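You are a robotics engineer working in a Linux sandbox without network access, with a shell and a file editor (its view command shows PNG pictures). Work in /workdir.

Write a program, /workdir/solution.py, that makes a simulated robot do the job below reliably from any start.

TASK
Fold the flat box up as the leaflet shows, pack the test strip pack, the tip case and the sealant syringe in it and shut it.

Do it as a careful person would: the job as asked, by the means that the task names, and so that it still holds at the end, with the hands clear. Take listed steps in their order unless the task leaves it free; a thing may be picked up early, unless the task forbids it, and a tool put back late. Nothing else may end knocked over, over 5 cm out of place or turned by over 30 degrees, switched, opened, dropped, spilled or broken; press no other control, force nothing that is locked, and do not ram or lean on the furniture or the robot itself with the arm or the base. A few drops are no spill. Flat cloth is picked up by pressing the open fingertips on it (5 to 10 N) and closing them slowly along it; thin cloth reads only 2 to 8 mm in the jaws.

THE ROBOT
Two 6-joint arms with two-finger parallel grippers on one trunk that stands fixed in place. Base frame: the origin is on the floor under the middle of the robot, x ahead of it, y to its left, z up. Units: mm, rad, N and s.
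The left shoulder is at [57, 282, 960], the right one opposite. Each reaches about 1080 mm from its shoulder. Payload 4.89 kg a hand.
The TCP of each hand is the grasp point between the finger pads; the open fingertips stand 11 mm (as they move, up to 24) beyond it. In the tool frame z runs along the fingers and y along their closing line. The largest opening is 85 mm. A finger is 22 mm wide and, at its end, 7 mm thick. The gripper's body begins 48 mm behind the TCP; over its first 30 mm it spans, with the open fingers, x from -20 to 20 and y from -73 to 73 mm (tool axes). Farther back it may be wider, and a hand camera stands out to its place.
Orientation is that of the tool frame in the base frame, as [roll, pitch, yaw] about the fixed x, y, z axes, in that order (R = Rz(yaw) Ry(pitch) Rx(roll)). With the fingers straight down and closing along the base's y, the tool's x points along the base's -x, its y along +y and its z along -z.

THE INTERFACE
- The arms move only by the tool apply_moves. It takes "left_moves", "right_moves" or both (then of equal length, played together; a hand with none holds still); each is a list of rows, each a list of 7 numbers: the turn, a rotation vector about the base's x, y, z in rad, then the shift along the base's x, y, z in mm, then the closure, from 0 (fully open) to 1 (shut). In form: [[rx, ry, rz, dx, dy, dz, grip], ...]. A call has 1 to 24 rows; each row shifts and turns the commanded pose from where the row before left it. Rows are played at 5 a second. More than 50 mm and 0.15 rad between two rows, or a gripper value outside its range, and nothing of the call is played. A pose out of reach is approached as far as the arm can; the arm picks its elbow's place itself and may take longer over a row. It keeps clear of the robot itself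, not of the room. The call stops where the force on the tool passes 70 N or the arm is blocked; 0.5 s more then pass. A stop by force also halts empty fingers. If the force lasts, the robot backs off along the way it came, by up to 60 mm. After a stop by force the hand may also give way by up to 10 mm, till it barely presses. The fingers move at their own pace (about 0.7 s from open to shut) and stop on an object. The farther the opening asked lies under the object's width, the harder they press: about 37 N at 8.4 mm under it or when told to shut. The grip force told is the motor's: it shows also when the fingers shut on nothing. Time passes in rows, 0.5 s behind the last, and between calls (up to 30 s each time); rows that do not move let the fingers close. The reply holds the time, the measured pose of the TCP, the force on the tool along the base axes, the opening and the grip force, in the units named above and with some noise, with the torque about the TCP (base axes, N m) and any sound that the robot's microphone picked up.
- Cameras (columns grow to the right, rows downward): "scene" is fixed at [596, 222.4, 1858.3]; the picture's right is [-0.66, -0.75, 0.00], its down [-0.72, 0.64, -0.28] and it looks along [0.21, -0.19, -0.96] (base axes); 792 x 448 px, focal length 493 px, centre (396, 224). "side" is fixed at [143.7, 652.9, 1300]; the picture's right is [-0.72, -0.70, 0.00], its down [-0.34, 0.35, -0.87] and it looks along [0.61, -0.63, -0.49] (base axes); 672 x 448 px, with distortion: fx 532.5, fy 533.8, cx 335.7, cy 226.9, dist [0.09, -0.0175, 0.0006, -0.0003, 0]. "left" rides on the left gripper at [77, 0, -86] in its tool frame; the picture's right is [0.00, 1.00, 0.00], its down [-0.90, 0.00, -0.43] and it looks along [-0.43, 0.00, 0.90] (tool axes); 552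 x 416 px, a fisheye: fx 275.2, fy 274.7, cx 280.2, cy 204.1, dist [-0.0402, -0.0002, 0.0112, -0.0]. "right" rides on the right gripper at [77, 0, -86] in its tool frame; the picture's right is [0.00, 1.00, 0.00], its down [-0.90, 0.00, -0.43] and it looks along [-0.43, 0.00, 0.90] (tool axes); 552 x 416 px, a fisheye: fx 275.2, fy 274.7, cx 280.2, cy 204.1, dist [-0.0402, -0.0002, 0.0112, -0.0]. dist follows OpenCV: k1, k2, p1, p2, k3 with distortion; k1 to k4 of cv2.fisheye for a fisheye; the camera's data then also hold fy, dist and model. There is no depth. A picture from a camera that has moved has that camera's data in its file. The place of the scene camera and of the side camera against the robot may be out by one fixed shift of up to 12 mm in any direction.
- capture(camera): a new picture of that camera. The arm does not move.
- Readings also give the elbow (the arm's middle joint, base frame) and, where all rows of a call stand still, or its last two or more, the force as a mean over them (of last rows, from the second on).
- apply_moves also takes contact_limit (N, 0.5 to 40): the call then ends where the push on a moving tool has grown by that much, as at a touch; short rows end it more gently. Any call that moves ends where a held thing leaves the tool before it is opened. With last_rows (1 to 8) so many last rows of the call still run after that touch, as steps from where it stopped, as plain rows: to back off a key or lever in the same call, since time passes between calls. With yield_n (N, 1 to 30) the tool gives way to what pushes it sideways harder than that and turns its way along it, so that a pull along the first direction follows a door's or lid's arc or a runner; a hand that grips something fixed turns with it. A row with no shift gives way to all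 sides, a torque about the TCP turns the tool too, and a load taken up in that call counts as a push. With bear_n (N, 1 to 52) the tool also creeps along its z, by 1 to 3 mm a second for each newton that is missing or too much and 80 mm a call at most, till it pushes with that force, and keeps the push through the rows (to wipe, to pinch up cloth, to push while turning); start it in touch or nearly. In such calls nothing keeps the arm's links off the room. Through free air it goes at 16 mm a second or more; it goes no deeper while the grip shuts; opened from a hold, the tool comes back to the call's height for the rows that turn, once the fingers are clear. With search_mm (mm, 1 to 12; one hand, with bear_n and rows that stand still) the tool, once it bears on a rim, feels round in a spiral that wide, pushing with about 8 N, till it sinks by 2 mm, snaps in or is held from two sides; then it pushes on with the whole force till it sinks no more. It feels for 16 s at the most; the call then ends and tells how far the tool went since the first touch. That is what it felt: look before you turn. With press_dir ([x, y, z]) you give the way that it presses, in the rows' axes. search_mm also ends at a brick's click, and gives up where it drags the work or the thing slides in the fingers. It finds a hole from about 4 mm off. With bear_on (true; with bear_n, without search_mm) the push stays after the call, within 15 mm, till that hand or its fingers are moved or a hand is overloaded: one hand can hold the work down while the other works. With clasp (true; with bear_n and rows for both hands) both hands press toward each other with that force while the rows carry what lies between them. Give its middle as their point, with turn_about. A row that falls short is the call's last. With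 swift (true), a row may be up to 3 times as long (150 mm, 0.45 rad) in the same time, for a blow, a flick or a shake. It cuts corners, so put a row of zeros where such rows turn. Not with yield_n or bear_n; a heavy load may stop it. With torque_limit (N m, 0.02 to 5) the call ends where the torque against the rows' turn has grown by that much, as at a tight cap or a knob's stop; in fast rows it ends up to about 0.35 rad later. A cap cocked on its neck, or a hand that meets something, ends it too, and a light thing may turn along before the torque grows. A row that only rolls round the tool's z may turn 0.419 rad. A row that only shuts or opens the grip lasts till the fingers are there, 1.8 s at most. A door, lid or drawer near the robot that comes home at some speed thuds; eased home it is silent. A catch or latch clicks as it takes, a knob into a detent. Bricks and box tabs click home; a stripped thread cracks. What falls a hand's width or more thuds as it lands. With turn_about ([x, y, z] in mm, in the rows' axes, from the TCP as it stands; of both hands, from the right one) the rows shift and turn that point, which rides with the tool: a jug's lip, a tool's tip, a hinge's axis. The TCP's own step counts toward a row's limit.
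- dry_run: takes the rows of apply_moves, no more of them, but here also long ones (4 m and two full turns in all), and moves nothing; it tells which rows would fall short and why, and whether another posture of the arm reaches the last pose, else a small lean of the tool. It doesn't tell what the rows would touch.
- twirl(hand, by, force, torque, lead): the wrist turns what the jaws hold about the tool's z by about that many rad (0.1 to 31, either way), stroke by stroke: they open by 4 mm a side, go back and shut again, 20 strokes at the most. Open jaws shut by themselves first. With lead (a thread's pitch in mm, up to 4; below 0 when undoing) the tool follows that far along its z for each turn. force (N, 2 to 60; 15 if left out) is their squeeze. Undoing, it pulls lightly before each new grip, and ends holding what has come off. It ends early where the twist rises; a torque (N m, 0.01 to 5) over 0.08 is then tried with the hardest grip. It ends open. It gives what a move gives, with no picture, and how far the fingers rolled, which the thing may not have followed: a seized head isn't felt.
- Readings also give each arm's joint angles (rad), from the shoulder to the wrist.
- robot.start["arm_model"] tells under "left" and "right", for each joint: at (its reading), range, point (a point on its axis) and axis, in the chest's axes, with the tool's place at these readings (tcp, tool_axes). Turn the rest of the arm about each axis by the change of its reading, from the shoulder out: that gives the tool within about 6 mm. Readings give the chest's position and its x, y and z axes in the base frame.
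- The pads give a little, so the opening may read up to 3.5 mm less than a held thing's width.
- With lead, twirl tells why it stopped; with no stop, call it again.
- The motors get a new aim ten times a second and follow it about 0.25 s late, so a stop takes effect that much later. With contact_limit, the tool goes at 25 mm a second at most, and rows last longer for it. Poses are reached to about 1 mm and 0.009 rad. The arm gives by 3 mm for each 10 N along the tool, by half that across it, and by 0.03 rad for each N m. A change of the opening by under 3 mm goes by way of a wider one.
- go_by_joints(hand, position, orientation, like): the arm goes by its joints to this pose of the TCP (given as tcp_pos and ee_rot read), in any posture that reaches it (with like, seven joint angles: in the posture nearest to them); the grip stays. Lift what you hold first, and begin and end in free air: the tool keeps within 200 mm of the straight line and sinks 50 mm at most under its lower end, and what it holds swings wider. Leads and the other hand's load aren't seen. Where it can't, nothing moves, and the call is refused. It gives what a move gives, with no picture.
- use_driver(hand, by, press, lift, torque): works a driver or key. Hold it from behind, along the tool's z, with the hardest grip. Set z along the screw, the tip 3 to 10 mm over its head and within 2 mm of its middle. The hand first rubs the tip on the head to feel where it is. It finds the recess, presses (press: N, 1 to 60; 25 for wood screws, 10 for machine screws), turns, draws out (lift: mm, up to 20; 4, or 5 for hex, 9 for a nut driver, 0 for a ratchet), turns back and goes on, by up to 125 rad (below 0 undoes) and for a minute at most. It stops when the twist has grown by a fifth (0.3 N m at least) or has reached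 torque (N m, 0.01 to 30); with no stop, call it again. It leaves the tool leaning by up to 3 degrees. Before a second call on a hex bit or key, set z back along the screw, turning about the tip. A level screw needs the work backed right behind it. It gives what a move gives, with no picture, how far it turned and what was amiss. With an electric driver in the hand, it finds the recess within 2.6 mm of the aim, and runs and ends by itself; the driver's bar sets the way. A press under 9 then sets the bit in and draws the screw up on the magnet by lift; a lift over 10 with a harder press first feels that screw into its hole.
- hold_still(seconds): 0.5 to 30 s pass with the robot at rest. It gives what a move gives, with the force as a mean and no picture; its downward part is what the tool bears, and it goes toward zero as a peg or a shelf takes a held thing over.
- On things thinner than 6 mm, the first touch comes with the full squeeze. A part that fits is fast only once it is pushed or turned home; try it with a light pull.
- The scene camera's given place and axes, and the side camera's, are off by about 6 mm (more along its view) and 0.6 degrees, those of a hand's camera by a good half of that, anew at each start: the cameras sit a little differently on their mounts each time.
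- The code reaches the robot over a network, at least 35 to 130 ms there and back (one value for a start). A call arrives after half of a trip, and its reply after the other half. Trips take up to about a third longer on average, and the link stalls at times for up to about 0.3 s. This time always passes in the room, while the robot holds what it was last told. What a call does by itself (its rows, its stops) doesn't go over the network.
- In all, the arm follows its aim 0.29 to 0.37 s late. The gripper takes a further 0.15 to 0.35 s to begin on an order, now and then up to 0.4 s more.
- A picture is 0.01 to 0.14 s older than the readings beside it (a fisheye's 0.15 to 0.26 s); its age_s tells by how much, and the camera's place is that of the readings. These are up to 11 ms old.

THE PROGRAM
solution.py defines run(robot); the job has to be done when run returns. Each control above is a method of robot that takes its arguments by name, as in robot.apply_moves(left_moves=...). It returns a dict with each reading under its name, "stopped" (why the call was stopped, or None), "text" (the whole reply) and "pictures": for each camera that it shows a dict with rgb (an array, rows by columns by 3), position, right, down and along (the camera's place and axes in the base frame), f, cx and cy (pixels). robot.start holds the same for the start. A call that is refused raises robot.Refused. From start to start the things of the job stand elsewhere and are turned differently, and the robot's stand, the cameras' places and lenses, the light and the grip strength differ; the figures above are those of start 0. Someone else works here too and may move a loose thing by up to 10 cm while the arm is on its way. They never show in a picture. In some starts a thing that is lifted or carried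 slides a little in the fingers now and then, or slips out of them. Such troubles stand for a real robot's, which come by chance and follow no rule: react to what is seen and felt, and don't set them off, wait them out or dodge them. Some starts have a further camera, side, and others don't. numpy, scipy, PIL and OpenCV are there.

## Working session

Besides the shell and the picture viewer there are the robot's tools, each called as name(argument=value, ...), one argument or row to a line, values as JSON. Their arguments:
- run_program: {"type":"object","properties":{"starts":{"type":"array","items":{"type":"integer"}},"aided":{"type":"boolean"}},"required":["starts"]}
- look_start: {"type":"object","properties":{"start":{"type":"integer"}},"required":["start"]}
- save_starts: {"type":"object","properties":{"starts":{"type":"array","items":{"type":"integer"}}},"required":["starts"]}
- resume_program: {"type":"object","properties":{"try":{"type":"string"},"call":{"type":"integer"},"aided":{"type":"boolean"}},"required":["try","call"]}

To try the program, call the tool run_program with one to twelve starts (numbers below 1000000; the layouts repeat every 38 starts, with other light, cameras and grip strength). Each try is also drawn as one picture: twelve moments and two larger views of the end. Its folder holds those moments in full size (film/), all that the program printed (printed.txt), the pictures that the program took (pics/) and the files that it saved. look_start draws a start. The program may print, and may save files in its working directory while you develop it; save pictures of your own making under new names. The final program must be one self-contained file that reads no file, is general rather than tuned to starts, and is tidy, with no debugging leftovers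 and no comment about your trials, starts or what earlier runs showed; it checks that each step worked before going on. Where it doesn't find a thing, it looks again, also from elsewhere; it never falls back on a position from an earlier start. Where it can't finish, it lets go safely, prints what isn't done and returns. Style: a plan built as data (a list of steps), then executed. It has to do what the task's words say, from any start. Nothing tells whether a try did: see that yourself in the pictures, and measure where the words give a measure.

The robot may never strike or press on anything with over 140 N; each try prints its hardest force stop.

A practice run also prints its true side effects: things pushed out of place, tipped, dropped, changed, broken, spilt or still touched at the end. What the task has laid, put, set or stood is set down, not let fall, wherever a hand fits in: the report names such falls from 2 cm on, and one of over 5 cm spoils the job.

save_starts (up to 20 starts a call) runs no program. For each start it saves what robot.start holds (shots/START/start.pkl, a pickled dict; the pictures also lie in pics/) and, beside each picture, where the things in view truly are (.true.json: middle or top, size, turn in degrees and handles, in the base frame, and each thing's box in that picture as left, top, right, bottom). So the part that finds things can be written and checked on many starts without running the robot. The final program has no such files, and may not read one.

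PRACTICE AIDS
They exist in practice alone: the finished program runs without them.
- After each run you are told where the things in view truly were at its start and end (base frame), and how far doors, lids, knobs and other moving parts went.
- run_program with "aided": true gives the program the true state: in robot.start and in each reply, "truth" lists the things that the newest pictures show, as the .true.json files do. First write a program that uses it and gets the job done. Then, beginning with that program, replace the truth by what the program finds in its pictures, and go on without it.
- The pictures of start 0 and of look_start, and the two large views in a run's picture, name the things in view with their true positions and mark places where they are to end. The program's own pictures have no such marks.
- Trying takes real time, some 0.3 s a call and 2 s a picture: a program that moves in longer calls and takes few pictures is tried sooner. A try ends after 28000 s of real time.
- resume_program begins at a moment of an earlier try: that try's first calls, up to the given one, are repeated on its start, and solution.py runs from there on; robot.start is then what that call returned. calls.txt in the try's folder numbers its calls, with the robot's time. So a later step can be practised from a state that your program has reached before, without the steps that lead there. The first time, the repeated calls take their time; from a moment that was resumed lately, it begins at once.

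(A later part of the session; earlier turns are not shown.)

```bash
cd /workdir && cat src/*.py > solution.py && cmp solution.py dev/solution065.py && wc -l src/*.py && cat src/40_fold.py
```

```text
   14 src/00_head.py
  234 src/10_motion.py
   75 src/15_box.py
  263 src/20_vision.py
  296 src/30_job.py
  331 src/40_fold.py
   62 src/50_plan.py
 1275 total
class Fold(NamedTuple):
    """How a panel is folded: pushed up to swing degrees, it springs back to rest; under least it is folded again."""
    name: str
    swing: float
    rest: float
    least: float
    force: float
    via: tuple
    aside: float = 0.0
    lap: float = 14.0


FRONT = Panel(None, (0, -WALL_Y), (0, -1), [(0, -199.5)])
BACK = Panel(None, (0, WALL_Y), (0, 1), [(0, FLAP_Y + 1)])


def loosen(hand, box, panel, force, top, rows):
    """Push the finger's flank against a flat panel's edge and take the edge up by friction, so far that it stays ajar."""
    def on_edge(angle):
        give = np.interp(angle, (0, 12, 28, 46), (0, 0.024, 0.03, 0.07))
        return panel.flank(reach * (1 - give) * cos(angle), (panel.length - 2) * sin(angle) - 1.5)

    angles = np.cumsum(np.linspace(1.0, 12.0, 40)) * np.degrees(1 / panel.length)
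    stages = [[0.0]] * 2 + [angles[angles < 30], angles[(angles >= 30) & (angles < top + 3)]]
    for _ in range(3):
        reach = panel.length - 3
        hand.move(box, [panel.flank(panel.length + 5, -2.5), panel.flank(reach, -2.5)], step=3)
        for stage in stages:
            push = hand.force(box) @ panel.outward
            if stage is stages[-1] and push < 1.5:
                break
            reach -= np.clip((force - push) / 2.5, -1, 3)
            hand.move(box, [on_edge(angle) for angle in stage], step=10, settle=rows if stage is stages[-1] else 2)
        hand.move(box, [panel.flank(panel.length + 4, height) for height in (box.local(hand.tip)[2], 4)], step=10, settle=0)
        if push >= 1.5:
            return


def fold(hand, box, how, now, toward):
    """Push one panel round its crease and keep it there until the crease has set."""
    panel = PANELS[how.name]
    rot = tool(90 * toward * abs(panel.outward[1]))
    hand.hop(box, panel.flank(panel.length + 7, 9), rot, 0, [how.via])
    if now < 12:
        loosen(hand, box, panel, how.force, 40, 5)
    swing = how.swing + (8 if now > how.least - 12 else 0)
    arc = [crease_point(a, panel.length, 1.5) - [0, how.lap] for a in np.arange(15, 91, 7.5)]
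    arc += [crease_point(a, panel.length - how.lap, 1.5) for a in np.linspace(90, swing, 2 + int(swing - 90) // 10)[1:]]
    arc = [panel.flank(out, max(height, 0.5), how.aside) for out, height in arc]
    hand.move(box, [panel.flank(panel.length + 4, 4, how.aside)] + arc, step=9, settle=20)
    hand.move(box, arc[-3:3:-2] + [panel.flank(panel.length + 2, panel.length * 0.55, how.aside)], step=20, settle=0)
    hand.hop(box, (*how.via, 100), rot, exact=False)


def fold_up(bench, folds, worker, hold_y, hold_force=35, look_y=0):
    """One hand holds the box down while the other folds panels, until all of them stand as they should."""
    hand, holder, toward = (bench.front, bench.rear, 1) if worker == "front" else (bench.rear, bench.front, -1)
    for _ in range(4):
        due = [how for how in folds if bench.angles[how.name] < how.least]
        if not due:
            return
        bench.hold(holder, hold_y, hold_force)
        for how in due:
            fold(hand, bench.box, how, bench.angles[how.name], toward)
            bench.angles[how.name] = how.rest
        holder.lift_off()
        bench.park(holder)
        bench.inspect(hand, look_y, [how.name for how in folds])
    raise Trouble("a panel does not stay up")


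def under_edge(panel, angle, lean, lap, reach=None):
    """Tip and turn of a finger that leans outward under a panel's edge and reaches by lap beyond it."""
    out, height = crease_point(angle, reach or panel.length, 1.5)
    lap = min(lap, (height - 14 * sin(lean) - 1) / cos(lean))
    tip = panel.point(out + 7 * cos(lean) - lap * sin(lean), height - 7 * sin(lean) - lap * cos(lean))
    return tip, tool(lean_y=lean * panel.outward[1])


def heave(hand, box, panel, first, laps):
    """Raise a long panel that stands ajar by more than the first angle to upright."""
    way = [under_edge(panel, a, np.interp(a, (30, 75), (20, 0)), np.interp(a, (50, 90), laps)) for a in range(first, 91, 3)]
    hand.hop(box, way[0][0] + panel.outward * panel.length * 0.16, way[0][1], 0, height=panel.length)
    hand.move(box, *zip(*way), step=8, settle=0)


def raise_front(bench):
    """Lift the front wall off the table, get a finger under it and push it upright until its crease has set."""
    def rise():
        return bench.angles["front wall"] + bench.angles["wall top"] / 2

    hand = bench.front
    for _ in range(4):
        bench.hold(bench.rear, 90, 35)
        if rise() < 5:
            hand.hop(bench.box, FRONT.flank(FRONT.length + 7, 9), tool(90), 0)
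            loosen(hand, bench.box, FRONT, 9, 45, 15)
        heave(hand, bench.box, FRONT, 9, (14, 16))
        hand.move(bench.box, FRONT.point(-7, 88), step=5, settle=20)
        hand.move(bench.box, FRONT.point(FRONT.length + 7, 88), step=15, settle=0)
        bench.rear.lift_off()
        bench.park(bench.rear)
        bench.angles.update({"front wall": 45, "wall top": 15})
        bench.inspect(hand, -20, ["front wall", "wall top"])
        if rise() > 36:
            return
    raise Trouble("the front wall does not come off the table")


def pinch(hand, box, panel, aside, height, rot):
    """Draw a half-raised panel upright with one finger and shut the other on it."""
    def point(out):
        return panel.point(out, height, aside)

    hand.hop(box, point(19), rot, 56.0)
    hand.move(box, point(-14.5), step=6, settle=0)
    hand.move(box, [point(out) for out in np.linspace(-14.5, 0, 8)], width=np.linspace(56, 10, 8), settle=1)
    hand.move(box, point(0), width=0, settle=4)
    if hand.read("grip_width") < 1.2:
        raise Trouble("a panel is not between the fingers")


def pin_sides(bench):
    """The front hand holds the near side upright; the rear hand draws up the far one and bears on both back ears."""
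    def tip(angle):
        along, inward, finger = (41.8, 53.9, 42.5) if angle < 62 else (45.1, 47.7, 49.5)
        out, height = crease_point(angle, along, -inward)
        return np.array([SIDE_X + out - finger, EAR_Y, height - 2.0])

    bench.hold(bench.rear, 70, 35)
    box, rest = bench.box, bench.angles["far side"]
    pinch(bench.front, box, PANELS["near side"], -30, 24, tool(90))
    bench.rear.lift_off()
    bench.rear.hop(box, tip(rest) + UP * 12, tool(-90), OPEN, via=[(40, 250)])
    for angle in np.linspace(rest, 90, 5):
        bench.rear.move(box, tip(angle), step=3)
    bench.rear.press(9)
    if not 38 < box.local(bench.rear.tip)[2] < 53:
        raise Trouble("the rear hand does not rest on the back ears")
    bench.front.move(ROOM, ROOM.local(bench.front.tip), width=30, settle=3)
    bench.front.hop(box, (-100, -150, 108), tool(45), exact=False)
    view = bench.look(bench.front, box, (40, -130, 200))
    if min(search_angle([view], box, bench.angles, f"{side} side") for side in SIGNS) < 75:
        raise Trouble("a side is not held upright")


def squeeze_wall(hand, box):
    """Squeeze the inner wall against the front wall, rocking the hand so that the tabs ride over the floor.

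    Returns where along y the wall then stands.
    """
    hand.move(box, (0, -79, 14), width=36, step=2)
    for _ in range(4):
        hand.move(box, (0, -80, 14), tool(lean_y=10), 28, step=3)
        for lean in (10, 5, 0, -4, 0):
            hand.move(box, (0, -86 + lean / 4, 14), tool(lean_y=lean), 0, step=3, settle=4)
        if hand.read("grip_width") < 11.5:
            hand.wait(15)
            break
    wall = box.local(hand.measured_tip())[1]
    hand.move(box, (0, wall, 15), width=30, settle=4)
    return wall


def roll_front(bench):
    """With the sides held upright: raise the front wall, roll it over the ears and press its tabs into the slots."""
    def tip(roof, width):
        top = min(90.0, 0.72 * (roof - 90))
        along, corner = (36.0, 7.0) if roof <= 180 else (29.0, 0.0)
        out, height = crease_point(91, 51.1) + crease_point(91 + top, 6.9) + crease_point(roof, along, 1.5) - [0, 3.0]
        return np.array([0.0, -WALL_Y - out - corner - width / 2, height])

    pin_sides(bench)
    hand, box = bench.front, bench.box
    heave(hand, box, FRONT, 30, (12, 17))
    hand.move(box, [tip(roof, 0) for roof in range(105, 166, 15)], step=1.5)
    for width in (12, 24, 36, 48):
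        hand.move(box, tip(165, width), width=width, step=3, settle=1)
    hand.move(box, [tip(roof, 48) for roof in (180, 190, 200, 210)], step=4)
    hand.move(box, (0, -84.5, 15), step=3)
    for _ in range(4):
        wall = squeeze_wall(hand, box)
        hand.hop(box, (0, wall, 64), tool(90), 0, height=75)
        hand.move(box, (0, wall, 55), step=2)
        hand.press(35, rows=22)
        hand.lift_off()
        if bench.rig.heard_click:
            break
        hand.hop(box, (0, wall + 2, 15), width=36, height=80)
    bench.rear.lift_off()
    bench.park(bench.rear)
    bench.angles.update(TRAY)
    bench.inspect(hand, 0, ["near side", "far side", "front wall"])
    if not bench.rig.heard_click or min(bench.angles[name] for name in TRAY) < 80:
        raise Trouble("the tabs are not in their slots")


def raise_back(bench):
    """Lift the lid off the table by its flap, then push the back wall upright until its crease has set."""
    def grasp(angle):
        slant = 4 + 0.72 * angle
        return (0.0, *lid_point(angle, 0, LID_LENGTH + 1, 0) + 16 * np.array([-sin(slant), cos(slant)])), tool(lean_y=-slant)

    hand, box = bench.rear, bench.box
    bench.park(hand)
    bench.front.hop(box, (0, -50, 9), tool(90), 0)
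    bench.front.move(box, (0, -50, 2.5), step=3)
    bench.front.press(25)
    if bench.angles["back wall"] < 9:
        pinch(hand, box, PANELS["flap"], 0, 18, tool(lean_y=-4))
        hand.move(box, *zip(*map(grasp, range(0, 63, 2))), step=10, settle=18)
        hand.move(box, *zip(*map(grasp, (50, 40, 30))), step=15)
        hand.move(box, grasp(30)[0], width=60.0, settle=3)
        hand.move(ROOM, ROOM.local(hand.tip - hand.rot[:, 2] * 50), step=15, settle=0)
    heave(hand, box, BACK, 9, (26, 26))
    hand.move(box, lid_tip(12, 146), step=8, settle=10)
    hand.move(box, [(0, 190, 185), (0, 330, 185)], step=12, settle=0)
    bench.park(hand)
    bench.front.lift_off()
    bench.angles["back wall"] = 30
    bench.inspect(bench.front, 0, ["back wall"])
    if bench.angles["back wall"] < 18:
        raise Trouble("the back wall has not come up")


def lid_tip(lid, along):
    y, z = lid_point(90, lid, along)
    return np.array([0.0, y + 7.0, z])


def astride(gap, width=OPEN, behind=0.0):
    """Tip and turn of a hand with one finger behind the back wall and the other on the lid, which is gap degrees ajar."""
    heel = np.array([WALL_Y + 0.5 + behind, 30.0])
    toe = min((lid_point(90, 90 - gap, along) for along in np.arange(40, 110, 0.25)),
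              key=lambda point: abs(np.linalg.norm(heel - point) - OPEN - 7))
    line = (heel - toe) / np.linalg.norm(heel - toe)
    return (0.0, *toe + line * (7 + width / 2)), tool(lean_y=np.degrees(np.arcsin(-line[1])))


def bring_over(hand, box, creased):
    """Push the back wall upright and the lid half shut.

    A lid that is creased already is not pushed before the wall is up, or its wings would catch on the back ears.
    """
    if creased:
        hand.hop(box, (0, 260, 16), tool(lean_y=50), 0)
        way = [((0, 125, 16), 50), ((0, 111, 27), 50), ((0, 100, 38), 45), ((0, 99, 57), 45), (lid_tip(56, 25), 30)]
    else:
        heave(hand, box, BACK, 9, (26, 26))
        way = [(lid_tip(lid, along), 10) for lid, along in ((15, 146), (30, 146), (42, 130))]
    for point, lean in [*way, (lid_tip(52, 100), 10)]:
        if hand.move(box, point, tool(lean_y=lean), step=8, contact_limit=15):
            raise Trouble("the lid catches")


def lower_lid(front, rear, box, creased):
    """While the front hand holds the tray's rim, the rear hand lowers the lid and keeps it ajar, astride the back wall."""
    front.hop(box, (0, -95, 68), tool(90, 0, -30), 0)
    front.move(box, (0, -95, 54), step=3)
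    front.press(15)
    bring_over(rear, box, creased)
    for width in (0, 20, 40, 60, OPEN):
        rear.move(box, *astride(32, width, 18 if creased else 10), width=width, step=5, settle=1)
    rear.move(box, *astride(32), step=3)
    front.send([[0, 0, 0, *map(float, box.axes @ (0, -4, 4)), 1.0]] * 3 + front.still(2))
    front.tip = front.measured_tip()
    front.move(box, [(0, -150, 70), (0, -160, 140)], step=12)
    front.true_up()


def nail(y, z):
    """Where the tip of the slanting front hand is when its foremost edge is at (y, z)."""
    return np.array([0.0, y - 11 * cos(30), z - 11 * sin(30)])


def bend_flap(front, rear, box, creased):
    """Bend the flap in until it hangs behind the front wall: from above, or end on if the lid is creased and would sag."""
    def on_flap(droop):
        return nail(*lid_point(90, 66, LID_LENGTH, 0) + crease_point(180 + droop, 30, 1.5) - [0, 1.5])

    if creased:
        rear.move(box, *astride(10), step=4)
        front.move(box, [(0, -160, 57), (0, -125, 57)], tool(90, 0, 8), step=5)
        rear.move(box, *astride(22), step=4)
        front.move(box, [(0, -115, 62), (0, -88, 66)], tool(90), step=3)
    else:
        rear.move(box, *astride(22), step=4)
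        front.move(box, [on_flap(droop) for droop in (-30, 0, 20, 35, 50, 65)] + [nail(-75, 90)], step=4)


def tuck_flap(front, rear, box):
    """The front hand guides the flap into the tray while the rear hand lowers the lid, and presses the lid home."""
    for gap, y, z in ((19, -75, 81), (15, -75, 72), (11, -77, 66)):
        front.move(box, nail(y, z), step=4, settle=0)
        rear.move(box, *astride(gap), step=4, settle=0)
    front.move(box, [nail(-105, 68), nail(-105, 115)], tool(90, 0, -30), step=12, settle=0)
    if rear.force()[2] > 15:
        raise Trouble("the lid does not go down")
    front.move(box, nail(-45, 115), step=12, settle=0)
    front.move(box, nail(-45, 64), step=4, settle=20)
    rear.move(box, [box.local(rear.tip) + shift for shift in ((0, 8, 5), (0, 40, 110))], step=6)
    front.move(box, nail(-45, 100), step=6)


def shut(bench):
    """Shut the lid and look, from above and from the side, that it stays level with the rim."""
    bench.park(bench.rear)
    bench.inspect(bench.front, 0, ["back wall", "lid"])
    creased = bench.angles["lid"] > 25
    lower_lid(bench.front, bench.rear, bench.box, creased)
    bend_flap(bench.front, bench.rear, bench.box, creased)
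    tuck_flap(bench.front, bench.rear, bench.box)
    hand = bench.rear
    bench.park(bench.front)
    bench.angles.update({"back wall": 88, "lid": 92, "flap": 86})
    for _ in range(3):
        views = [bench.look(hand, bench.box, (40, 0, 270))]
        if search_angle(views, bench.box, bench.angles, "back wall") < 75:
            bench.angles.update({"back wall": 46, "lid": 49, "flap": 45})
            raise Trouble("the lid has sprung open")
        hand.move(bench.box, (40, 0, 170))
        views += [bench.look(hand, bench.box, (0, 110, 120), tool(-90, 0, 45))]
        bench.park(hand)
        bench.measure(views)
        if search_angle(views, bench.box, bench.angles, "lid") >= 89:
            return
        hand.hop(bench.box, (0, -45, 100), width=0)
        hand.move(bench.box, (0, -45, 53), step=4, settle=20)
    raise Trouble("the lid is not shut")
```

```bash
cd /workdir && cat src/00_head.py src/10_motion.py
```

```text
"""Fold up the flat box, pack the test strip pack, the tip case and the sealant syringe in it and shut it.

The file goes from the arms over the box's shape and the cameras to the single steps; PLAN, at its end, lists them.
Lengths are in mm, angles in degrees and forces in N. Of the two hands, the "front" one is on the side of the box's
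front wall and the "rear" one on the side of its lid.
"""
import re
from contextlib import suppress
from typing import Callable, NamedTuple

import cv2
import numpy as np
from scipy.spatial.transform import Rotation

TABLE = 740.0
OPEN = 85.0
REACH = 912.0
SHOULDER_TO_WRIST, WRIST_TO_TIP = 927.0, 295.0
UP = np.array([0.0, 0.0, 1.0])


class Trouble(Exception):
    """A step did not go as it should."""


def sin(degrees):
    return np.sin(np.radians(degrees))


def cos(degrees):
    return np.cos(np.radians(degrees))


def turn(axis, degrees):
    return Rotation.from_euler(axis, degrees, degrees=True).as_matrix()


def tool(yaw=0.0, lean_x=0.0, lean_y=0.0):
    """Fingers down, closing along y at yaw 0; the wrist leans toward +x and +y by the given angles."""
    return turn("y", lean_x) @ turn("x", -lean_y) @ turn("z", yaw) @ np.diag([-1.0, 1.0, -1.0])


def tip_beyond_tcp(width):
    """The fingers swing on links, so their ends stand farther out the more they are shut."""
    return 24.0 - 0.935 * (56.94 - np.sqrt(57.15 ** 2 - (width / 2 - 4.9) ** 2))


def rows_played(stopped, sent):
    told = re.search(r"row (\d+)", stopped or "")
    return min(int(told.group(1)), sent) if told else sent


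class Frame:
    """A frame on the table; with mirror -1 its y axis is reversed."""

    def __init__(self, x=0.0, y=0.0, yaw=0.0, mirror=1):
        self.x, self.y, self.yaw, self.mirror = x, y, yaw, mirror
        self.origin = np.array([x, y, TABLE])
        self.axes = turn("z", yaw) @ np.diag([1.0, mirror, 1.0])

    def world(self, points):
        return np.asarray(points, float) @ self.axes.T + self.origin

    def local(self, points):
        return (np.asarray(points, float) - self.origin) @ self.axes

    def world_rot(self, rot):
        return self.axes @ rot @ np.diag([1.0, self.mirror, 1.0])


ROOM = Frame()


class Hand:
    """One arm, steered by the point midway between the ends of its fingers."""

    def __init__(self, rig, name):
        self.rig, self.name = rig, name
        self.side = 1 if name == "left" else -1
        self.shoulder = np.array([60.0, 420.0 * self.side, 960.0])
        self.width, self.load_from = OPEN, None
        self.resync()

    def read(self, key):
        return np.array(self.rig.reply[f"{self.name}_{key}"], float)

    def measured_rot(self):
        return Rotation.from_euler("xyz", self.read("ee_rot")).as_matrix()

    def measured_tip(self):
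        return self.read("tcp_pos") + self.measured_rot()[:, 2] * tip_beyond_tcp(self.width)

    def resync(self):
        self.tip, self.rot = self.measured_tip(), self.measured_rot()

    def force(self, frame=ROOM):
        return self.read("ft_force") @ frame.axes

    def stretch(self, points):
        """How far out the arm has to reach for these points of the table."""
        return np.linalg.norm(np.asarray(points)[..., :2] - self.shoulder[:2], axis=-1)

    def within_reach(self, tip, rot):
        """The tip's place, drawn in toward the shoulder where the arm is too short for it."""
        x, y, z = tip - WRIST_TO_TIP * rot[:, 2] - self.shoulder
        return tip - np.array([x, y, 0.0]) * max(0.0, 1 - np.sqrt((SHOULDER_TO_WRIST ** 2 - z ** 2) / (x ** 2 + y ** 2)))

    def still(self, count):
        return [[0.0] * 6 + [1.0 - self.width / OPEN]] * count

    def send(self, rows, **options):
        return self.rig.apply(**{f"{self.name}_moves": rows}, **options)

    def wait(self, rows=3):
        self.send(self.still(rows))

    def rows_to(self, tip, rot, width, step):
        """Rows that carry the commanded pose straight to the given one."""
        swing = Rotation.from_matrix(rot @ self.rot.T).as_rotvec()
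        count = int(max(1, np.ceil(np.linalg.norm(tip - self.tip) / step),
                        np.ceil(np.linalg.norm(swing) / min(0.12, step / 80))))
        rows = []
        before = self.tip - self.rot[:, 2] * tip_beyond_tcp(self.width)
        for part in np.arange(1, count + 1) / count:
            opening = self.width + part * (width - self.width)
            along = Rotation.from_rotvec(swing * part).apply(self.rot[:, 2])
            tcp = self.tip + part * (tip - self.tip) - along * tip_beyond_tcp(opening)
            rows.append([float(v) for v in (*swing / count, *tcp - before, np.clip(1 - opening / OPEN, 0, 1))])
            before = tcp
        self.tip, self.rot, self.width = tip, rot, float(width)
        return rows

    def move(self, frame, points, rot=None, width=None, step=30.0, settle=2, **options):
        """Go through the points; rot and width are one value or one for each point.

        Returns whether a contact_limit ended the move; any other stop is Trouble.
        """
        points = np.reshape(points, (-1, 3))
        rots = [self.rot] if rot is None else [frame.world_rot(r) for r in np.reshape(rot, (-1, 3, 3))]
        rots = np.broadcast_to(rots, (len(points), 3, 3))
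        widths = np.broadcast_to(self.width if width is None else width, len(points))
        goals = list(zip(map(self.within_reach, frame.world(points), rots), rots, widths))
        for _ in range(5):
            rows, owners = [], []
            for number, (point, to_rot, to_width) in enumerate(goals):
                rows += self.rows_to(point, to_rot.copy(), to_width, step)
                owners += [number] * (len(rows) - len(owners))
            stopped, row = self.play(rows + self.still(settle), **options)
            if not stopped:
                return False
            if "contact_limit" in options and "as much as was asked" in stopped:
                return True
            if "left the tool" not in stopped or self.load_from:
                break
            goals = goals[owners[min(row, len(owners) - 1)]:]
        raise Trouble(f"the {self.name} arm {stopped}")

    def play(self, rows, **options):
        """Send any number of rows; returns why and in which row they were stopped."""
        for first in range(0, len(rows), 24):
            chunk = rows[first:first + 24]
            stopped = self.send(chunk, **options)
            if stopped:
                row = rows_played(stopped, len(chunk)) - 1
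                self.width = OPEN * (1 - chunk[row][6])
                self.wait()
                self.resync()
                return stopped, first + row
        return None, len(rows)

    def true_up(self):
        """In free air: take out what the arm is off from where it should be."""
        for _ in range(2):
            shift = self.tip - self.measured_tip()
            swing = Rotation.from_matrix(self.rot @ self.measured_rot().T).as_rotvec()
            if np.linalg.norm(shift) < 0.9 and np.linalg.norm(swing) < 0.012:
                break
            self.send([[*map(float, swing), *map(float, shift), 1.0 - self.width / OPEN]] + self.still(2))

    def grip(self, width):
        """Set the opening while the wrist stands still; returns the opening that results."""
        self.tip = self.tip + self.rot[:, 2] * (tip_beyond_tcp(width) - tip_beyond_tcp(self.width))
        self.width = float(width)
        self.wait(4)
        return float(self.read("grip_width"))

    def hop(self, frame, point, rot=None, width=None, via=(), height=100.0, exact=True):
        """Up, across and gently down to a point."""
        x, y, z = frame.local(self.tip)
        height = max(height, point[2])
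        if z < height - 1:
            self.move(frame, (x, y, height), settle=0)
        rot = tool() if rot is None else rot
        if self.rot[0, 0] + frame.world_rot(rot)[0, 0] > -0.5 and self.rot[1, 0] * frame.world_rot(rot)[1, 0] < 0:
            self.move(ROOM, ROOM.local(self.tip), tool(), settle=0)
        self.move(frame, [(*p[:2], height) for p in (*via, point)], rot, width, step=40)
        if point[2] < height and self.move(frame, point, step=25, contact_limit=12):
            raise Trouble(f"something is in the way of the {self.name} hand")
        if exact:
            self.true_up()

    def press(self, force, rows=6):
        """Bear down on what lies under the fingers and keep the push."""
        push = {"bear_n": force, "bear_on": True, "press_dir": [0, 0, -1]}
        self.send(self.still(rows), **push)
        for _ in range(2):
            drift = self.force() * [1, 1, 0]
            if np.linalg.norm(drift) < 2.5:
                break
            self.send([[0.0, 0.0, 0.0, *map(float, drift / 3), 1 - self.width / OPEN]] + self.still(4), **push)
        self.tip = self.measured_tip()

    def lift_off(self, shift=(0, 0, 30)):
        self.move(ROOM, ROOM.local(self.tip) + shift, step=5, settle=3)
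        self.tip = self.measured_tip()


class Rig:
    def __init__(self, robot):
        self.robot, self.reply, self.heard_click = robot, robot.start, False
        self.left, self.right = self.hands = Hand(self, "left"), Hand(self, "right")

    def apply(self, **arguments):
        """Move the arms; returns why they were stopped or fell short, or None."""
        try:
            self.reply = self.robot.apply_moves(**arguments)
        except self.robot.Refused as refusal:
            raise Trouble(f"a move was refused: {refusal}") from refusal
        self.heard_click |= "click" in self.reply["text"]
        short = re.search(r"out of reach.*", self.reply["text"])
        return self.reply["stopped"] or (short and short.group())

    def move_both(self, frames, poses):
        """Keep each hand at its (hand, point, turn) in a frame that moves on from row to row."""
        frames = frames + frames[-1:] * 3
        while frames:
            stopped = self.apply(**{
                f"{hand.name}_moves": [hand.rows_to(frame.world(point), frame.world_rot(rot), hand.width, 50)[0]
                                       for frame in frames[:24]] for hand, point, rot in poses})
            if stopped:
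                for hand in self.hands:
                    hand.wait()
                    hand.resync()
                if "left the tool" not in stopped:
                    raise Trouble(f"the arms {stopped}")
            frames = frames[rows_played(stopped, 24):]
```

```bash
cd /workdir && cat src/15_box.py src/30_job.py src/50_plan.py
```

```text
SIDE_X, EAR_Y, WALL_Y, FLAP_Y = 96.5, 88.2, 91.5, 315.6
WALL_HEIGHT, LID_LENGTH = 51.0, 173.1
SIGNS = {"near": -1, "far": 1}


class Panel:
    """A panel of the flat box. In the box's frame x leads away from the robot and y toward the lid."""

    def __init__(self, parent, crease, outward, outline):
        self.parent = parent
        self.crease, self.outward = np.array([*crease, 0.0]), np.array([*outward, 0.0])
        corners = np.array([(*corner, 1.5) for corner in outline])
        self.length = float(((corners - self.crease) @ self.outward).max())
        self.rim = np.vstack([np.linspace(a, b, 1 + int(np.linalg.norm(b - a) / 5), endpoint=False)
                              for a, b in zip(corners, np.roll(corners, -1, axis=0))])

    def point(self, out, height, aside=0.0):
        return self.crease + self.outward * out + UP * height + [0.0, aside, 0.0]

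    def flank(self, out, height, aside=0.0):
        """Where the fingertip is when its flat flank is at (out, height) from the crease."""
        return self.point(out + 10.7, height, aside)


def cut_blank():
    def both(half):
        return half + [(-x, y) for x, y in reversed(half)]

    panels = {
        "floor": Panel(None, (0, 0), (0, 1), both([(96.5, -91.5), (96.5, 91.5)])),
        "front wall": Panel("floor", (0, -91.5), (0, -1), both([(97.5, -91.5), (97.5, -142.6)])),
        "wall top": Panel("front wall", (0, -142.6), (0, -1), both([(95, -142.6), (95, -149.5)])),
        "inner wall": Panel("wall top", (0, -149.5), (0, -1), both(
            [(94, -149.5), (91, -199.5), (70, -199.5), (69, -202.5), (38, -202.5), (37, -199.5)])),
        "back wall": Panel("floor", (0, 91.5), (0, 1), both([(97.5, 91.5), (97.5, 142.5)])),
        "lid": Panel("back wall", (0, 142.5), (0, 1), both([(92, 142.5), (92, 315.6)])),
        "flap": Panel("lid", (0, 315.6), (0, 1), both([(86.5, 315.6), (75, 358.5)])),
    }
    for side, sign in SIGNS.items():
        def put(name, parent, crease, outward, outline):
            panels[f"{side} {name}"] = Panel(parent, *(np.multiply(part, (sign, 1)) for part in (crease, outward, outline)))

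        ear = [(99.7, 88.2), (145.7, 88.2), (145.7, 128)]
        put("side", "floor", (96.5, -20), (1, 0), [(96.5, -88.2), (147.7, -88.2), (147.7, 88.2), (96.5, 88.2)])
        put("back ear", f"{side} side", (126, 88.2), (0, 1), ear + [(136, 146.5), (99.7, 146.5)])
        put("front ear", f"{side} side", (118, -88.2), (0, -1), np.multiply(ear + [(136, 148.2), (99.7, 148.2)], (1, -1)))
        put("wing", "lid", (92, 240), (1, 0), [(92, 149), (112, 156), (127, 173), (135, 196), (135, 292), (92, 308)])
    return panels


PANELS = cut_blank()


def folded(angles):
    """The rim and the face's normal of each panel, with the creases folded up by the given angles."""
    placed, shape = {None: (np.eye(3), np.zeros(3))}, {}
    for name, panel in PANELS.items():
        rot, shift = placed[panel.parent]
        pivot = panel.crease + UP * 1.5
        bend = cv2.Rodrigues(np.cross(panel.outward, UP) * np.radians(angles.get(name, 0.0)))[0]
        rot, shift = placed[name] = rot @ bend, shift + rot @ (pivot - bend @ pivot)
        shape[name] = panel.rim @ rot.T + shift, rot[:, 2]
    return shape


def crease_point(angle, along, outside=0.0):
    """(outward, height) of a point on a panel that is folded up by angle, seen from its crease."""
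    return np.array([along * cos(angle) + outside * sin(angle), 1.5 + along * sin(angle) - outside * cos(angle)])


def lid_point(wall, lid, along, outside=1.5):
    """(y, z) of a point of the lid, with the back wall and the lid folded up by these angles."""
    return crease_point(wall, WALL_HEIGHT) + crease_point(wall + lid, along, outside) + [WALL_Y, -1.5]


INSET = 121.0
TRAY = {"front wall": 90, "wall top": 86, "inner wall": 94, "near side": 89, "far side": 89}


class Bench:
    """The robot at the table, with what it has seen of the box and the things."""

    def __init__(self, robot):
        self.rig = Rig(robot)
        self.cameras = {name: Camera() for name in ("left", "right", "scene")}
        self.edge = self.box = self.site = self.front = self.rear = None
        self.angles = dict.fromkeys(PANELS, 0.0)
        self.places = {}

    def view(self, camera):
        return View(self.rig.robot.capture(camera=camera)["pictures"][camera], self.cameras[camera])

    def look(self, hand, frame, point, rot=None):
        hand.hop(frame, point, rot, OPEN, exact=False)
        return self.view(hand.name)

    def park(self, hand):
        point = (self.edge + 150 if self.edge else 680, 430 * hand.side, 240)
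        if np.linalg.norm(ROOM.world(point) - hand.tip) > 10:
            hand.hop(ROOM, point, width=OPEN, exact=False)

    def overview(self):
        for hand in self.rig.hands:
            self.park(hand)
        return [self.view(hand.name) for hand in self.rig.hands]

    def let_go(self):
        """Put back what is carried, open the hands and take them away."""
        for hand in self.rig.hands:
            with suppress(Trouble):
                hand.wait()
                hand.resync()
                if hand.load_from and hand.read("grip_width") > 10:
                    set_down(hand, hand.load_from, 0.0, 220)
            hand.load_from = None
            with suppress(Trouble):
                if hand.read("finger_force") > 8 and 1.5 < hand.read("grip_width") < OPEN - 25:
                    hand.move(ROOM, ROOM.local(hand.tip) * [1, 1, 0], contact_limit=4)
                    hand.grip(float(hand.read("grip_width")) + 25)
                hand.lift_off()
        for hand in self.rig.hands:
            with suppress(Trouble):
                self.park(hand)

    def measure(self, views, creases=()):
        """Take the box's pose and the angles of these creases from the views; search for it if it was moved."""
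        guess = self.box
        for _ in range(3):
            angles = dict(self.angles)
            if creases:
                guess = fit_box(views, guess, angles, creases)[0]
            for crease in creases:
                angles[crease] = search_angle(views, guess, angles, crease)
            box, angles, share = fit_box(views, guess, angles, creases)
            if share > 0.6:
                self.box, self.angles = box, angles
                return
            guess = search_box(views, guess, self.angles, self.box.yaw + np.arange(-48, 49, 4))
        raise Trouble("the box does not look as it should")

    def inspect(self, hand, y, creases=()):
        """Look down on the box from two sides."""
        toward = 1 if hand is self.front else -1
        self.measure([self.look(hand, self.box, (0, y + 45 * toward, 200), tool(90 * toward)),
                      self.look(hand, self.box, (40, y, 200))], creases)

    def other(self, hand):
        return self.rig.right if hand is self.rig.left else self.rig.left

    def hold(self, hand, y, force):
        """One hand holds the box down with both fingertips; the other looks whether it has kept its place."""
        box = self.box
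        self.park(self.other(hand))
        hand.hop(box, (0, y, 9), width=OPEN)
        hand.move(box, (0, y, 2.5), step=3)
        hand.press(force)
        self.measure([self.look(self.other(hand), box, (40, y + (230 if hand is self.front else -230), 200))])
        if np.linalg.norm(self.box.origin - box.origin) > 8 or abs(self.box.yaw - box.yaw) > 2.5:
            raise Trouble("the box has been moved")
        self.box = box

    def hand_for(self, place):
        return self.rig.left if place.y > self.box.world((0, 60, 0))[1] else self.rig.right

    def is_packed(self, thing, slack=0.0):
        """Whether the thing lies in the tray, clear of where the lid's wings and flap go."""
        return (np.abs(self.box.local(thing.footprint(self.places[thing]))[:, :2]) - (91, 88)).max() <= slack

    def search(self, thing, views=()):
        """Find a thing in the given views, or else by looking from one place after another."""
        def all_views():
            yield views or self.overview()
            for hand in self.rig.hands:
                for y, yaw in ((560, 0), (300, 60), (30, -60)):
                    yield [self.look(hand, ROOM, (self.edge + 220, y * hand.side, 240), tool(yaw * hand.side))]
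                self.park(hand)
            yield [self.view("scene")]

        for batch in all_views():
            sightings = [sighting for sighting in (thing.spot(view, self.edge) for view in batch) if sighting]
            if sightings:
                self.places[thing] = min(sightings, key=lambda sighting: sighting[0])[1]
                return
        raise Trouble(f"the {thing.name} is not to be seen")


def survey(bench):
    """Find the table's edge and the flat box, and learn from the box how the hand cameras sit."""
    rig, wide = bench.rig, bench.overview()
    box = search_box(wide + [bench.view("scene")], Frame(*GRID.mean(axis=(0, 1))), {}, range(0, 360, 5))
    mirror = 1 if cos(box.yaw) > 0 else -1
    box = fit_box(wide, Frame(box.x, box.y, (box.yaw + 90) % 180 - 90, mirror), {})[0]
    close = []
    for hand in rig.hands:
        middle = Frame(min(box.x, 760), np.clip(box.world((0, 70, 0))[1], -100, 100), 0, hand.side)
        close += [bench.look(hand, middle, point, tool(yaw)) for point, yaw in
                  (((0, 70, 140), -80), ((0, -10, 140), 70), ((30, 40, 240), 0))]
        bench.park(hand)
    bench.box, _, share = fit_box(close, box, {}, mounts=[bench.cameras[hand.name].mount for hand in rig.hands],
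                                  reaches=(18, 12, 7, 4, 3, 3))
    if share < 0.7:
        raise Trouble("the flat box is not clearly seen")
    bench.front, bench.rear = (rig.right, rig.left) if mirror > 0 else (rig.left, rig.right)
    bench.edge = find_table_edge(wide + close, bench.box)


def find_things(bench):
    views = bench.overview()
    for thing in THINGS:
        bench.search(thing, views)


def between(first, last, part):
    return Frame(*(a + part * (b - a) for a, b in ((first.x, last.x), (first.y, last.y), (first.yaw, last.yaw))), last.mirror)


def room_round(box, site):
    """A plan of how far each place is outside the room that the box needs on its way to the site and there."""
    def distance(frames):
        taken = paint(GRID.shape[:2], [to_cells(frame.world(panel.rim)) for frame in frames for panel in PANELS.values()])
        return cv2.distanceTransform((taken == 0).astype(np.uint8), cv2.DIST_L2, 5) * CELL

    return np.minimum(distance([between(box, site, part) for part in np.linspace(0, 1, 9)]) - 10, distance([site]) - 38)


def choose_site(bench):
    """Near the table's edge, where both arms reach their panels and the fewest things are in the way."""
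    def cost(site):
        stretch = max(bench.front.stretch(site.world([(161, -20, 0), (0, 150, 0)])).max(),
                      bench.rear.stretch(site.world([(126, 50, 0), (170, 150, 0)])).max())
        room = room_round(bench.box, site)
        in_way = sum(sample(room, to_cells(thing.footprint(place))).min() < 0 for thing, place in bench.places.items())
        return 100 * max(0, stretch - REACH) + 300 * in_way + abs(site.y - bench.box.y)

    mirror = bench.box.mirror
    bench.site = min((Frame(bench.edge + INSET, y * mirror, 0, mirror) for y in range(-150, -10, 10)), key=cost)


def free_spot(bench, thing, room):
    """The nearest bare piece of table, on the thing's side, that is clear of the box and of the other things."""
    place, hand = bench.places[thing], bench.hand_for(bench.places[thing])
    view = bench.look(hand, ROOM, (bench.edge + 200, 430 * hand.side, 280))
    pixels = view.from_above(0.0)
    bare = ((np.abs(sample(view.warm, pixels)) < 0.13) & (np.abs(sample(view.green, pixels)) < 0.1)
            & (sample(view.light, pixels) < 0.45) & (sample(view.free, pixels) > 0.99) & (GRID[..., 0] > bench.edge + 25))
    bare = cv2.medianBlur(bare.astype(np.uint8), 3)
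    for other, at in sorted(bench.places.items(), key=lambda entry: entry[0] is not thing):
        outline = cv2.convexHull(to_cells(other.footprint(at)).astype(np.int32))
        cv2.fillConvexPoly(bare, outline, int(other is thing))
        cv2.polylines(bare, [outline], True, int(other is thing), 9 if other is thing else 1)
    clear = np.minimum(cv2.distanceTransform(bare, cv2.DIST_L2, 5) * CELL - 35, room - 15)
    spots = [Frame(bench.edge + x, y * hand.side) for x in range(100, 340, 15) for y in range(200, 660, 15)]
    return min((spot for spot in spots if hand.stretch(spot.origin) < REACH), key=lambda spot: (
        np.linalg.norm(spot.origin - place.origin) - 30 * min(0, sample(clear, to_cells(thing.footprint(spot))).min())))


def set_aside(bench):
    """Move the things that lie in the box's way."""
    room = room_round(bench.box, bench.site)
    for thing in THINGS:
        if sample(room, to_cells(thing.footprint(bench.places[thing]))).min() < 0:
            spot = free_spot(bench, thing, room)
            hand = pick_up(bench, thing)
            set_down(hand, spot, 0.0, 40)
            bench.search(thing, [bench.look(hand, spot, (0, 0, 120))])
            bench.park(hand)
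            if np.linalg.norm(bench.places[thing].origin - spot.origin) > 25:
                raise Trouble(f"the {thing.name} does not lie where it was put")


def slide_to_site(bench):
    """The hands set their fingers astride two opposite corners of the flat box and slide it over the table."""
    def corners(sign):
        return [(bench.front, np.array([82.2 * sign, -193.3, -1]), tool(-46.7 * sign)),
                (bench.rear, np.array([-70.0 * sign, 352.0, -1]), tool(-52.5 * sign))]

    for _ in range(5):
        expected = bench.box
        bench.measure([bench.look(bench.front, bench.box, (10, 20, 200))])
        box, site = bench.box, bench.site
        if np.linalg.norm(box.origin - expected.origin) > 30:
            raise Trouble("the flat box is not where it was left")
        if np.abs(site.local(box.origin) / (6, 12, 1)).max() < 1 and abs(box.yaw) < 2:
            return
        cage = min(map(corners, (-1, 1)), key=lambda both: max(hand.stretch(box.world(point)) for hand, point, _ in both))
        for hand, point, rot in cage:
            hand.hop(box, point + UP * 10, rot, 70)
            hand.move(box, point, step=3)
        for hand, point, _ in cage:
            hand.move(box, [point] * 4, width=[60, 53, 48, 45], settle=3)
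        length = max(np.linalg.norm(site.world(point) - box.world(point)) for _, point, _ in cage)
        bench.rig.move_both([between(box, site, part) for part in np.linspace(0, 1, 3 + int(length / 6))], cage)
        bench.box = site
        for hand, point, _ in cage:
            hand.move(site, [point + UP, point + UP * 10], width=70, step=3)
        bench.park(bench.rear)
    raise Trouble("the flat box does not slide into place")


def pick_up(bench, thing):
    """Look at a thing from close above until it lies under the hand, then grasp it. Returns the hand."""
    for _ in range(6):
        place = bench.places[thing]
        place = Frame(place.x, place.y, (place.yaw + 90) % 180 - 90)
        hand = bench.hand_for(place)
        bench.park(bench.other(hand))
        rot = place.axes.T @ tool(place.yaw, -max(0.0, hand.stretch(place.origin) - REACH) / 5)
        hand.hop(place, (0, 0, 90), rot, OPEN, height=max(90, ROOM.local(hand.tip)[2]))
        sighting = thing.spot(bench.view(hand.name), bench.edge)
        if not sighting:
            bench.search(thing)
            continue
        seen = bench.places[thing] = sighting[1]
        if np.linalg.norm(seen.origin - place.origin) < 5 and abs(sin(seen.yaw - place.yaw)) < 0.08:
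            break
    else:
        raise Trouble(f"the {thing.name} is not where it was seen")
    hand.move(place, (0, 0, 60), width=thing.width + 20)
    if hand.move(place, (0, 0, 5), contact_limit=6) and place.local(hand.tip)[2] > 11:
        raise Trouble(f"the fingers do not get down beside the {thing.name}")
    hand.move(place, (0, 0, 5.5), width=thing.width)
    if not 10 < hand.grip(0.0) < thing.width + 5:
        raise Trouble(f"the {thing.name} is not between the fingers")
    hand.load_from = place
    return hand


def set_down(hand, place, floor, height, via=()):
    """Carry what the hand holds to a place, lower it until it touches and let go."""
    held = float(hand.read("grip_width"))
    short = tip_beyond_tcp(0.0) - tip_beyond_tcp(held)
    hand.hop(place, (0, 0, height), via=[place.local(point) for point in via], height=height)
    if abs(hand.read("grip_width") - held) > 5:
        raise Trouble("a thing slipped out of the fingers")
    if hand.move(place, (0, 0, floor + 2 - short), contact_limit=4) and place.local(hand.tip)[2] > floor + 32:
        raise Trouble("something is in the way of the thing in the hand")
    hand.load_from = None
    hand.grip(held + 10)
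    hand.move(ROOM, ROOM.local(hand.tip) + UP * 70, step=15, settle=0)


def place_in_box(bench, thing, x, y):
    """The place nearest to the planned one that leaves the fingers room beside what is packed already."""
    def cost(place):
        gaps = [np.linalg.norm(thing.spine(place)[:, None] - other.spine(at), axis=2).min() - (thing.width + other.width) / 2
                for other, at in bench.places.items() if other is not thing]
        return np.linalg.norm(box.local(place.origin) - (x, y, 0)) + 20 * max(0, 8 - min(gaps))

    box, limit = bench.box, 82 - thing.length / 2
    return min((Frame(*box.world((u, v, 0))[:2], box.yaw) for u in np.linspace(-limit, limit, 27) for v in range(-46, 55, 2)), key=cost)


def pack(bench, thing, x, y):
    """Lay a thing into the box; one from beyond the lid goes round the lid's far side."""
    try:
        hand = pick_up(bench, thing)
    except Trouble:
        if not bench.is_packed(thing, slack=10):
            raise
        bench.let_go()
        return
    start = bench.box.local(hand.tip)[1]
    via = bench.box.world([(170, start, 0), (170, 150, 0)]) if start > 150 else ()
    set_down(hand, place_in_box(bench, thing, x, y), 3.0, 110 if len(via) else 76, via)
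    view = bench.look(hand, bench.box, (30, 0, 200))
    bench.measure([view], ["back wall"])
    bench.search(thing, [view])
    if not bench.is_packed(thing):
        raise Trouble(f"the {thing.name} does not lie in the box")


BACK_EARS = [Fold(f"{side} back ear", 157, 89, 82, 8, (126 * sign, 200)) for side, sign in SIGNS.items()]
FRONT_EARS = [Fold(f"{side} front ear", 157, 89, 82, 8, (118 * sign, -170)) for side, sign in SIGNS.items()]
SIDES = [Fold(f"{side} side", 101, 52, 45, 10, (140 * sign, -140)) for side, sign in SIGNS.items()]
WINGS = [Fold(f"{side} wing", 165, 90, 85, 10, (140 * sign, 330), 38, 12) for side, sign in SIGNS.items()]
FLAP = [Fold("flap", 99, 57, 42, 10, (0, 375))]
TRIES = 5


class Step(NamedTuple):
    """A step of the plan. Its action checks its own result; the remedies are steps to take before it is tried again."""
    title: str
    action: Callable
    arguments: dict = {}
    remedies: tuple = ()


FIND_THINGS = Step("find the things", find_things)
SET_ASIDE = Step("set aside what lies in the way", set_aside, remedies=(FIND_THINGS,))
CLEAR = (FIND_THINGS, SET_ASIDE)
SLIDE = Step("slide the flat box into place", slide_to_site, remedies=CLEAR)

PLAN = [
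    Step("find the flat box", survey),
    FIND_THINGS,
    Step("choose where to fold", choose_site),
    SET_ASIDE,
    SLIDE,
    Step("fold up the back ears", fold_up, dict(folds=BACK_EARS, worker="rear", hold_y=-60), (*CLEAR, SLIDE)),
    Step("fold up the front ears", fold_up, dict(folds=FRONT_EARS, worker="front", hold_y=70), (*CLEAR, SLIDE)),
    Step("fold up the sides", fold_up, dict(folds=SIDES, worker="front", hold_y=70), (*CLEAR, SLIDE)),
    Step("fold up the front wall", raise_front, remedies=CLEAR),
    Step("roll the front wall over into its slots", roll_front),
    Step("fold up the lid's wings and flap", fold_up,
         dict(folds=WINGS + FLAP, worker="rear", hold_y=150, hold_force=45, look_y=250), CLEAR),
    Step("fold up the back wall", raise_back, remedies=CLEAR),
    Step("pack the test strip pack", pack, dict(thing=STRIPS, x=-26, y=54)),
    Step("pack the tip case", pack, dict(thing=CASE, x=47, y=3)),
    Step("pack the sealant syringe", pack, dict(thing=SYRINGE, x=-20, y=-40)),
    Step("shut the lid", shut),
]


def attempt(bench, step):
    """Carry out one step of the plan, letting go and starting it anew where it fails."""
    for failures in range(TRIES):
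        try:
            for part in (*step.remedies, step) if failures else (step,):
                part.action(bench, **part.arguments)
            return True
        except Trouble as trouble:
            print(f"{step.title}: {trouble}")
            bench.let_go()
    return False


def run(robot):
    bench = Bench(robot)
    for number, step in enumerate(PLAN):
        if not attempt(bench, step):
            print("Not done:", "; ".join(left.title for left in PLAN[number:]))
            return
    print("The box is folded, packed and shut.")
```

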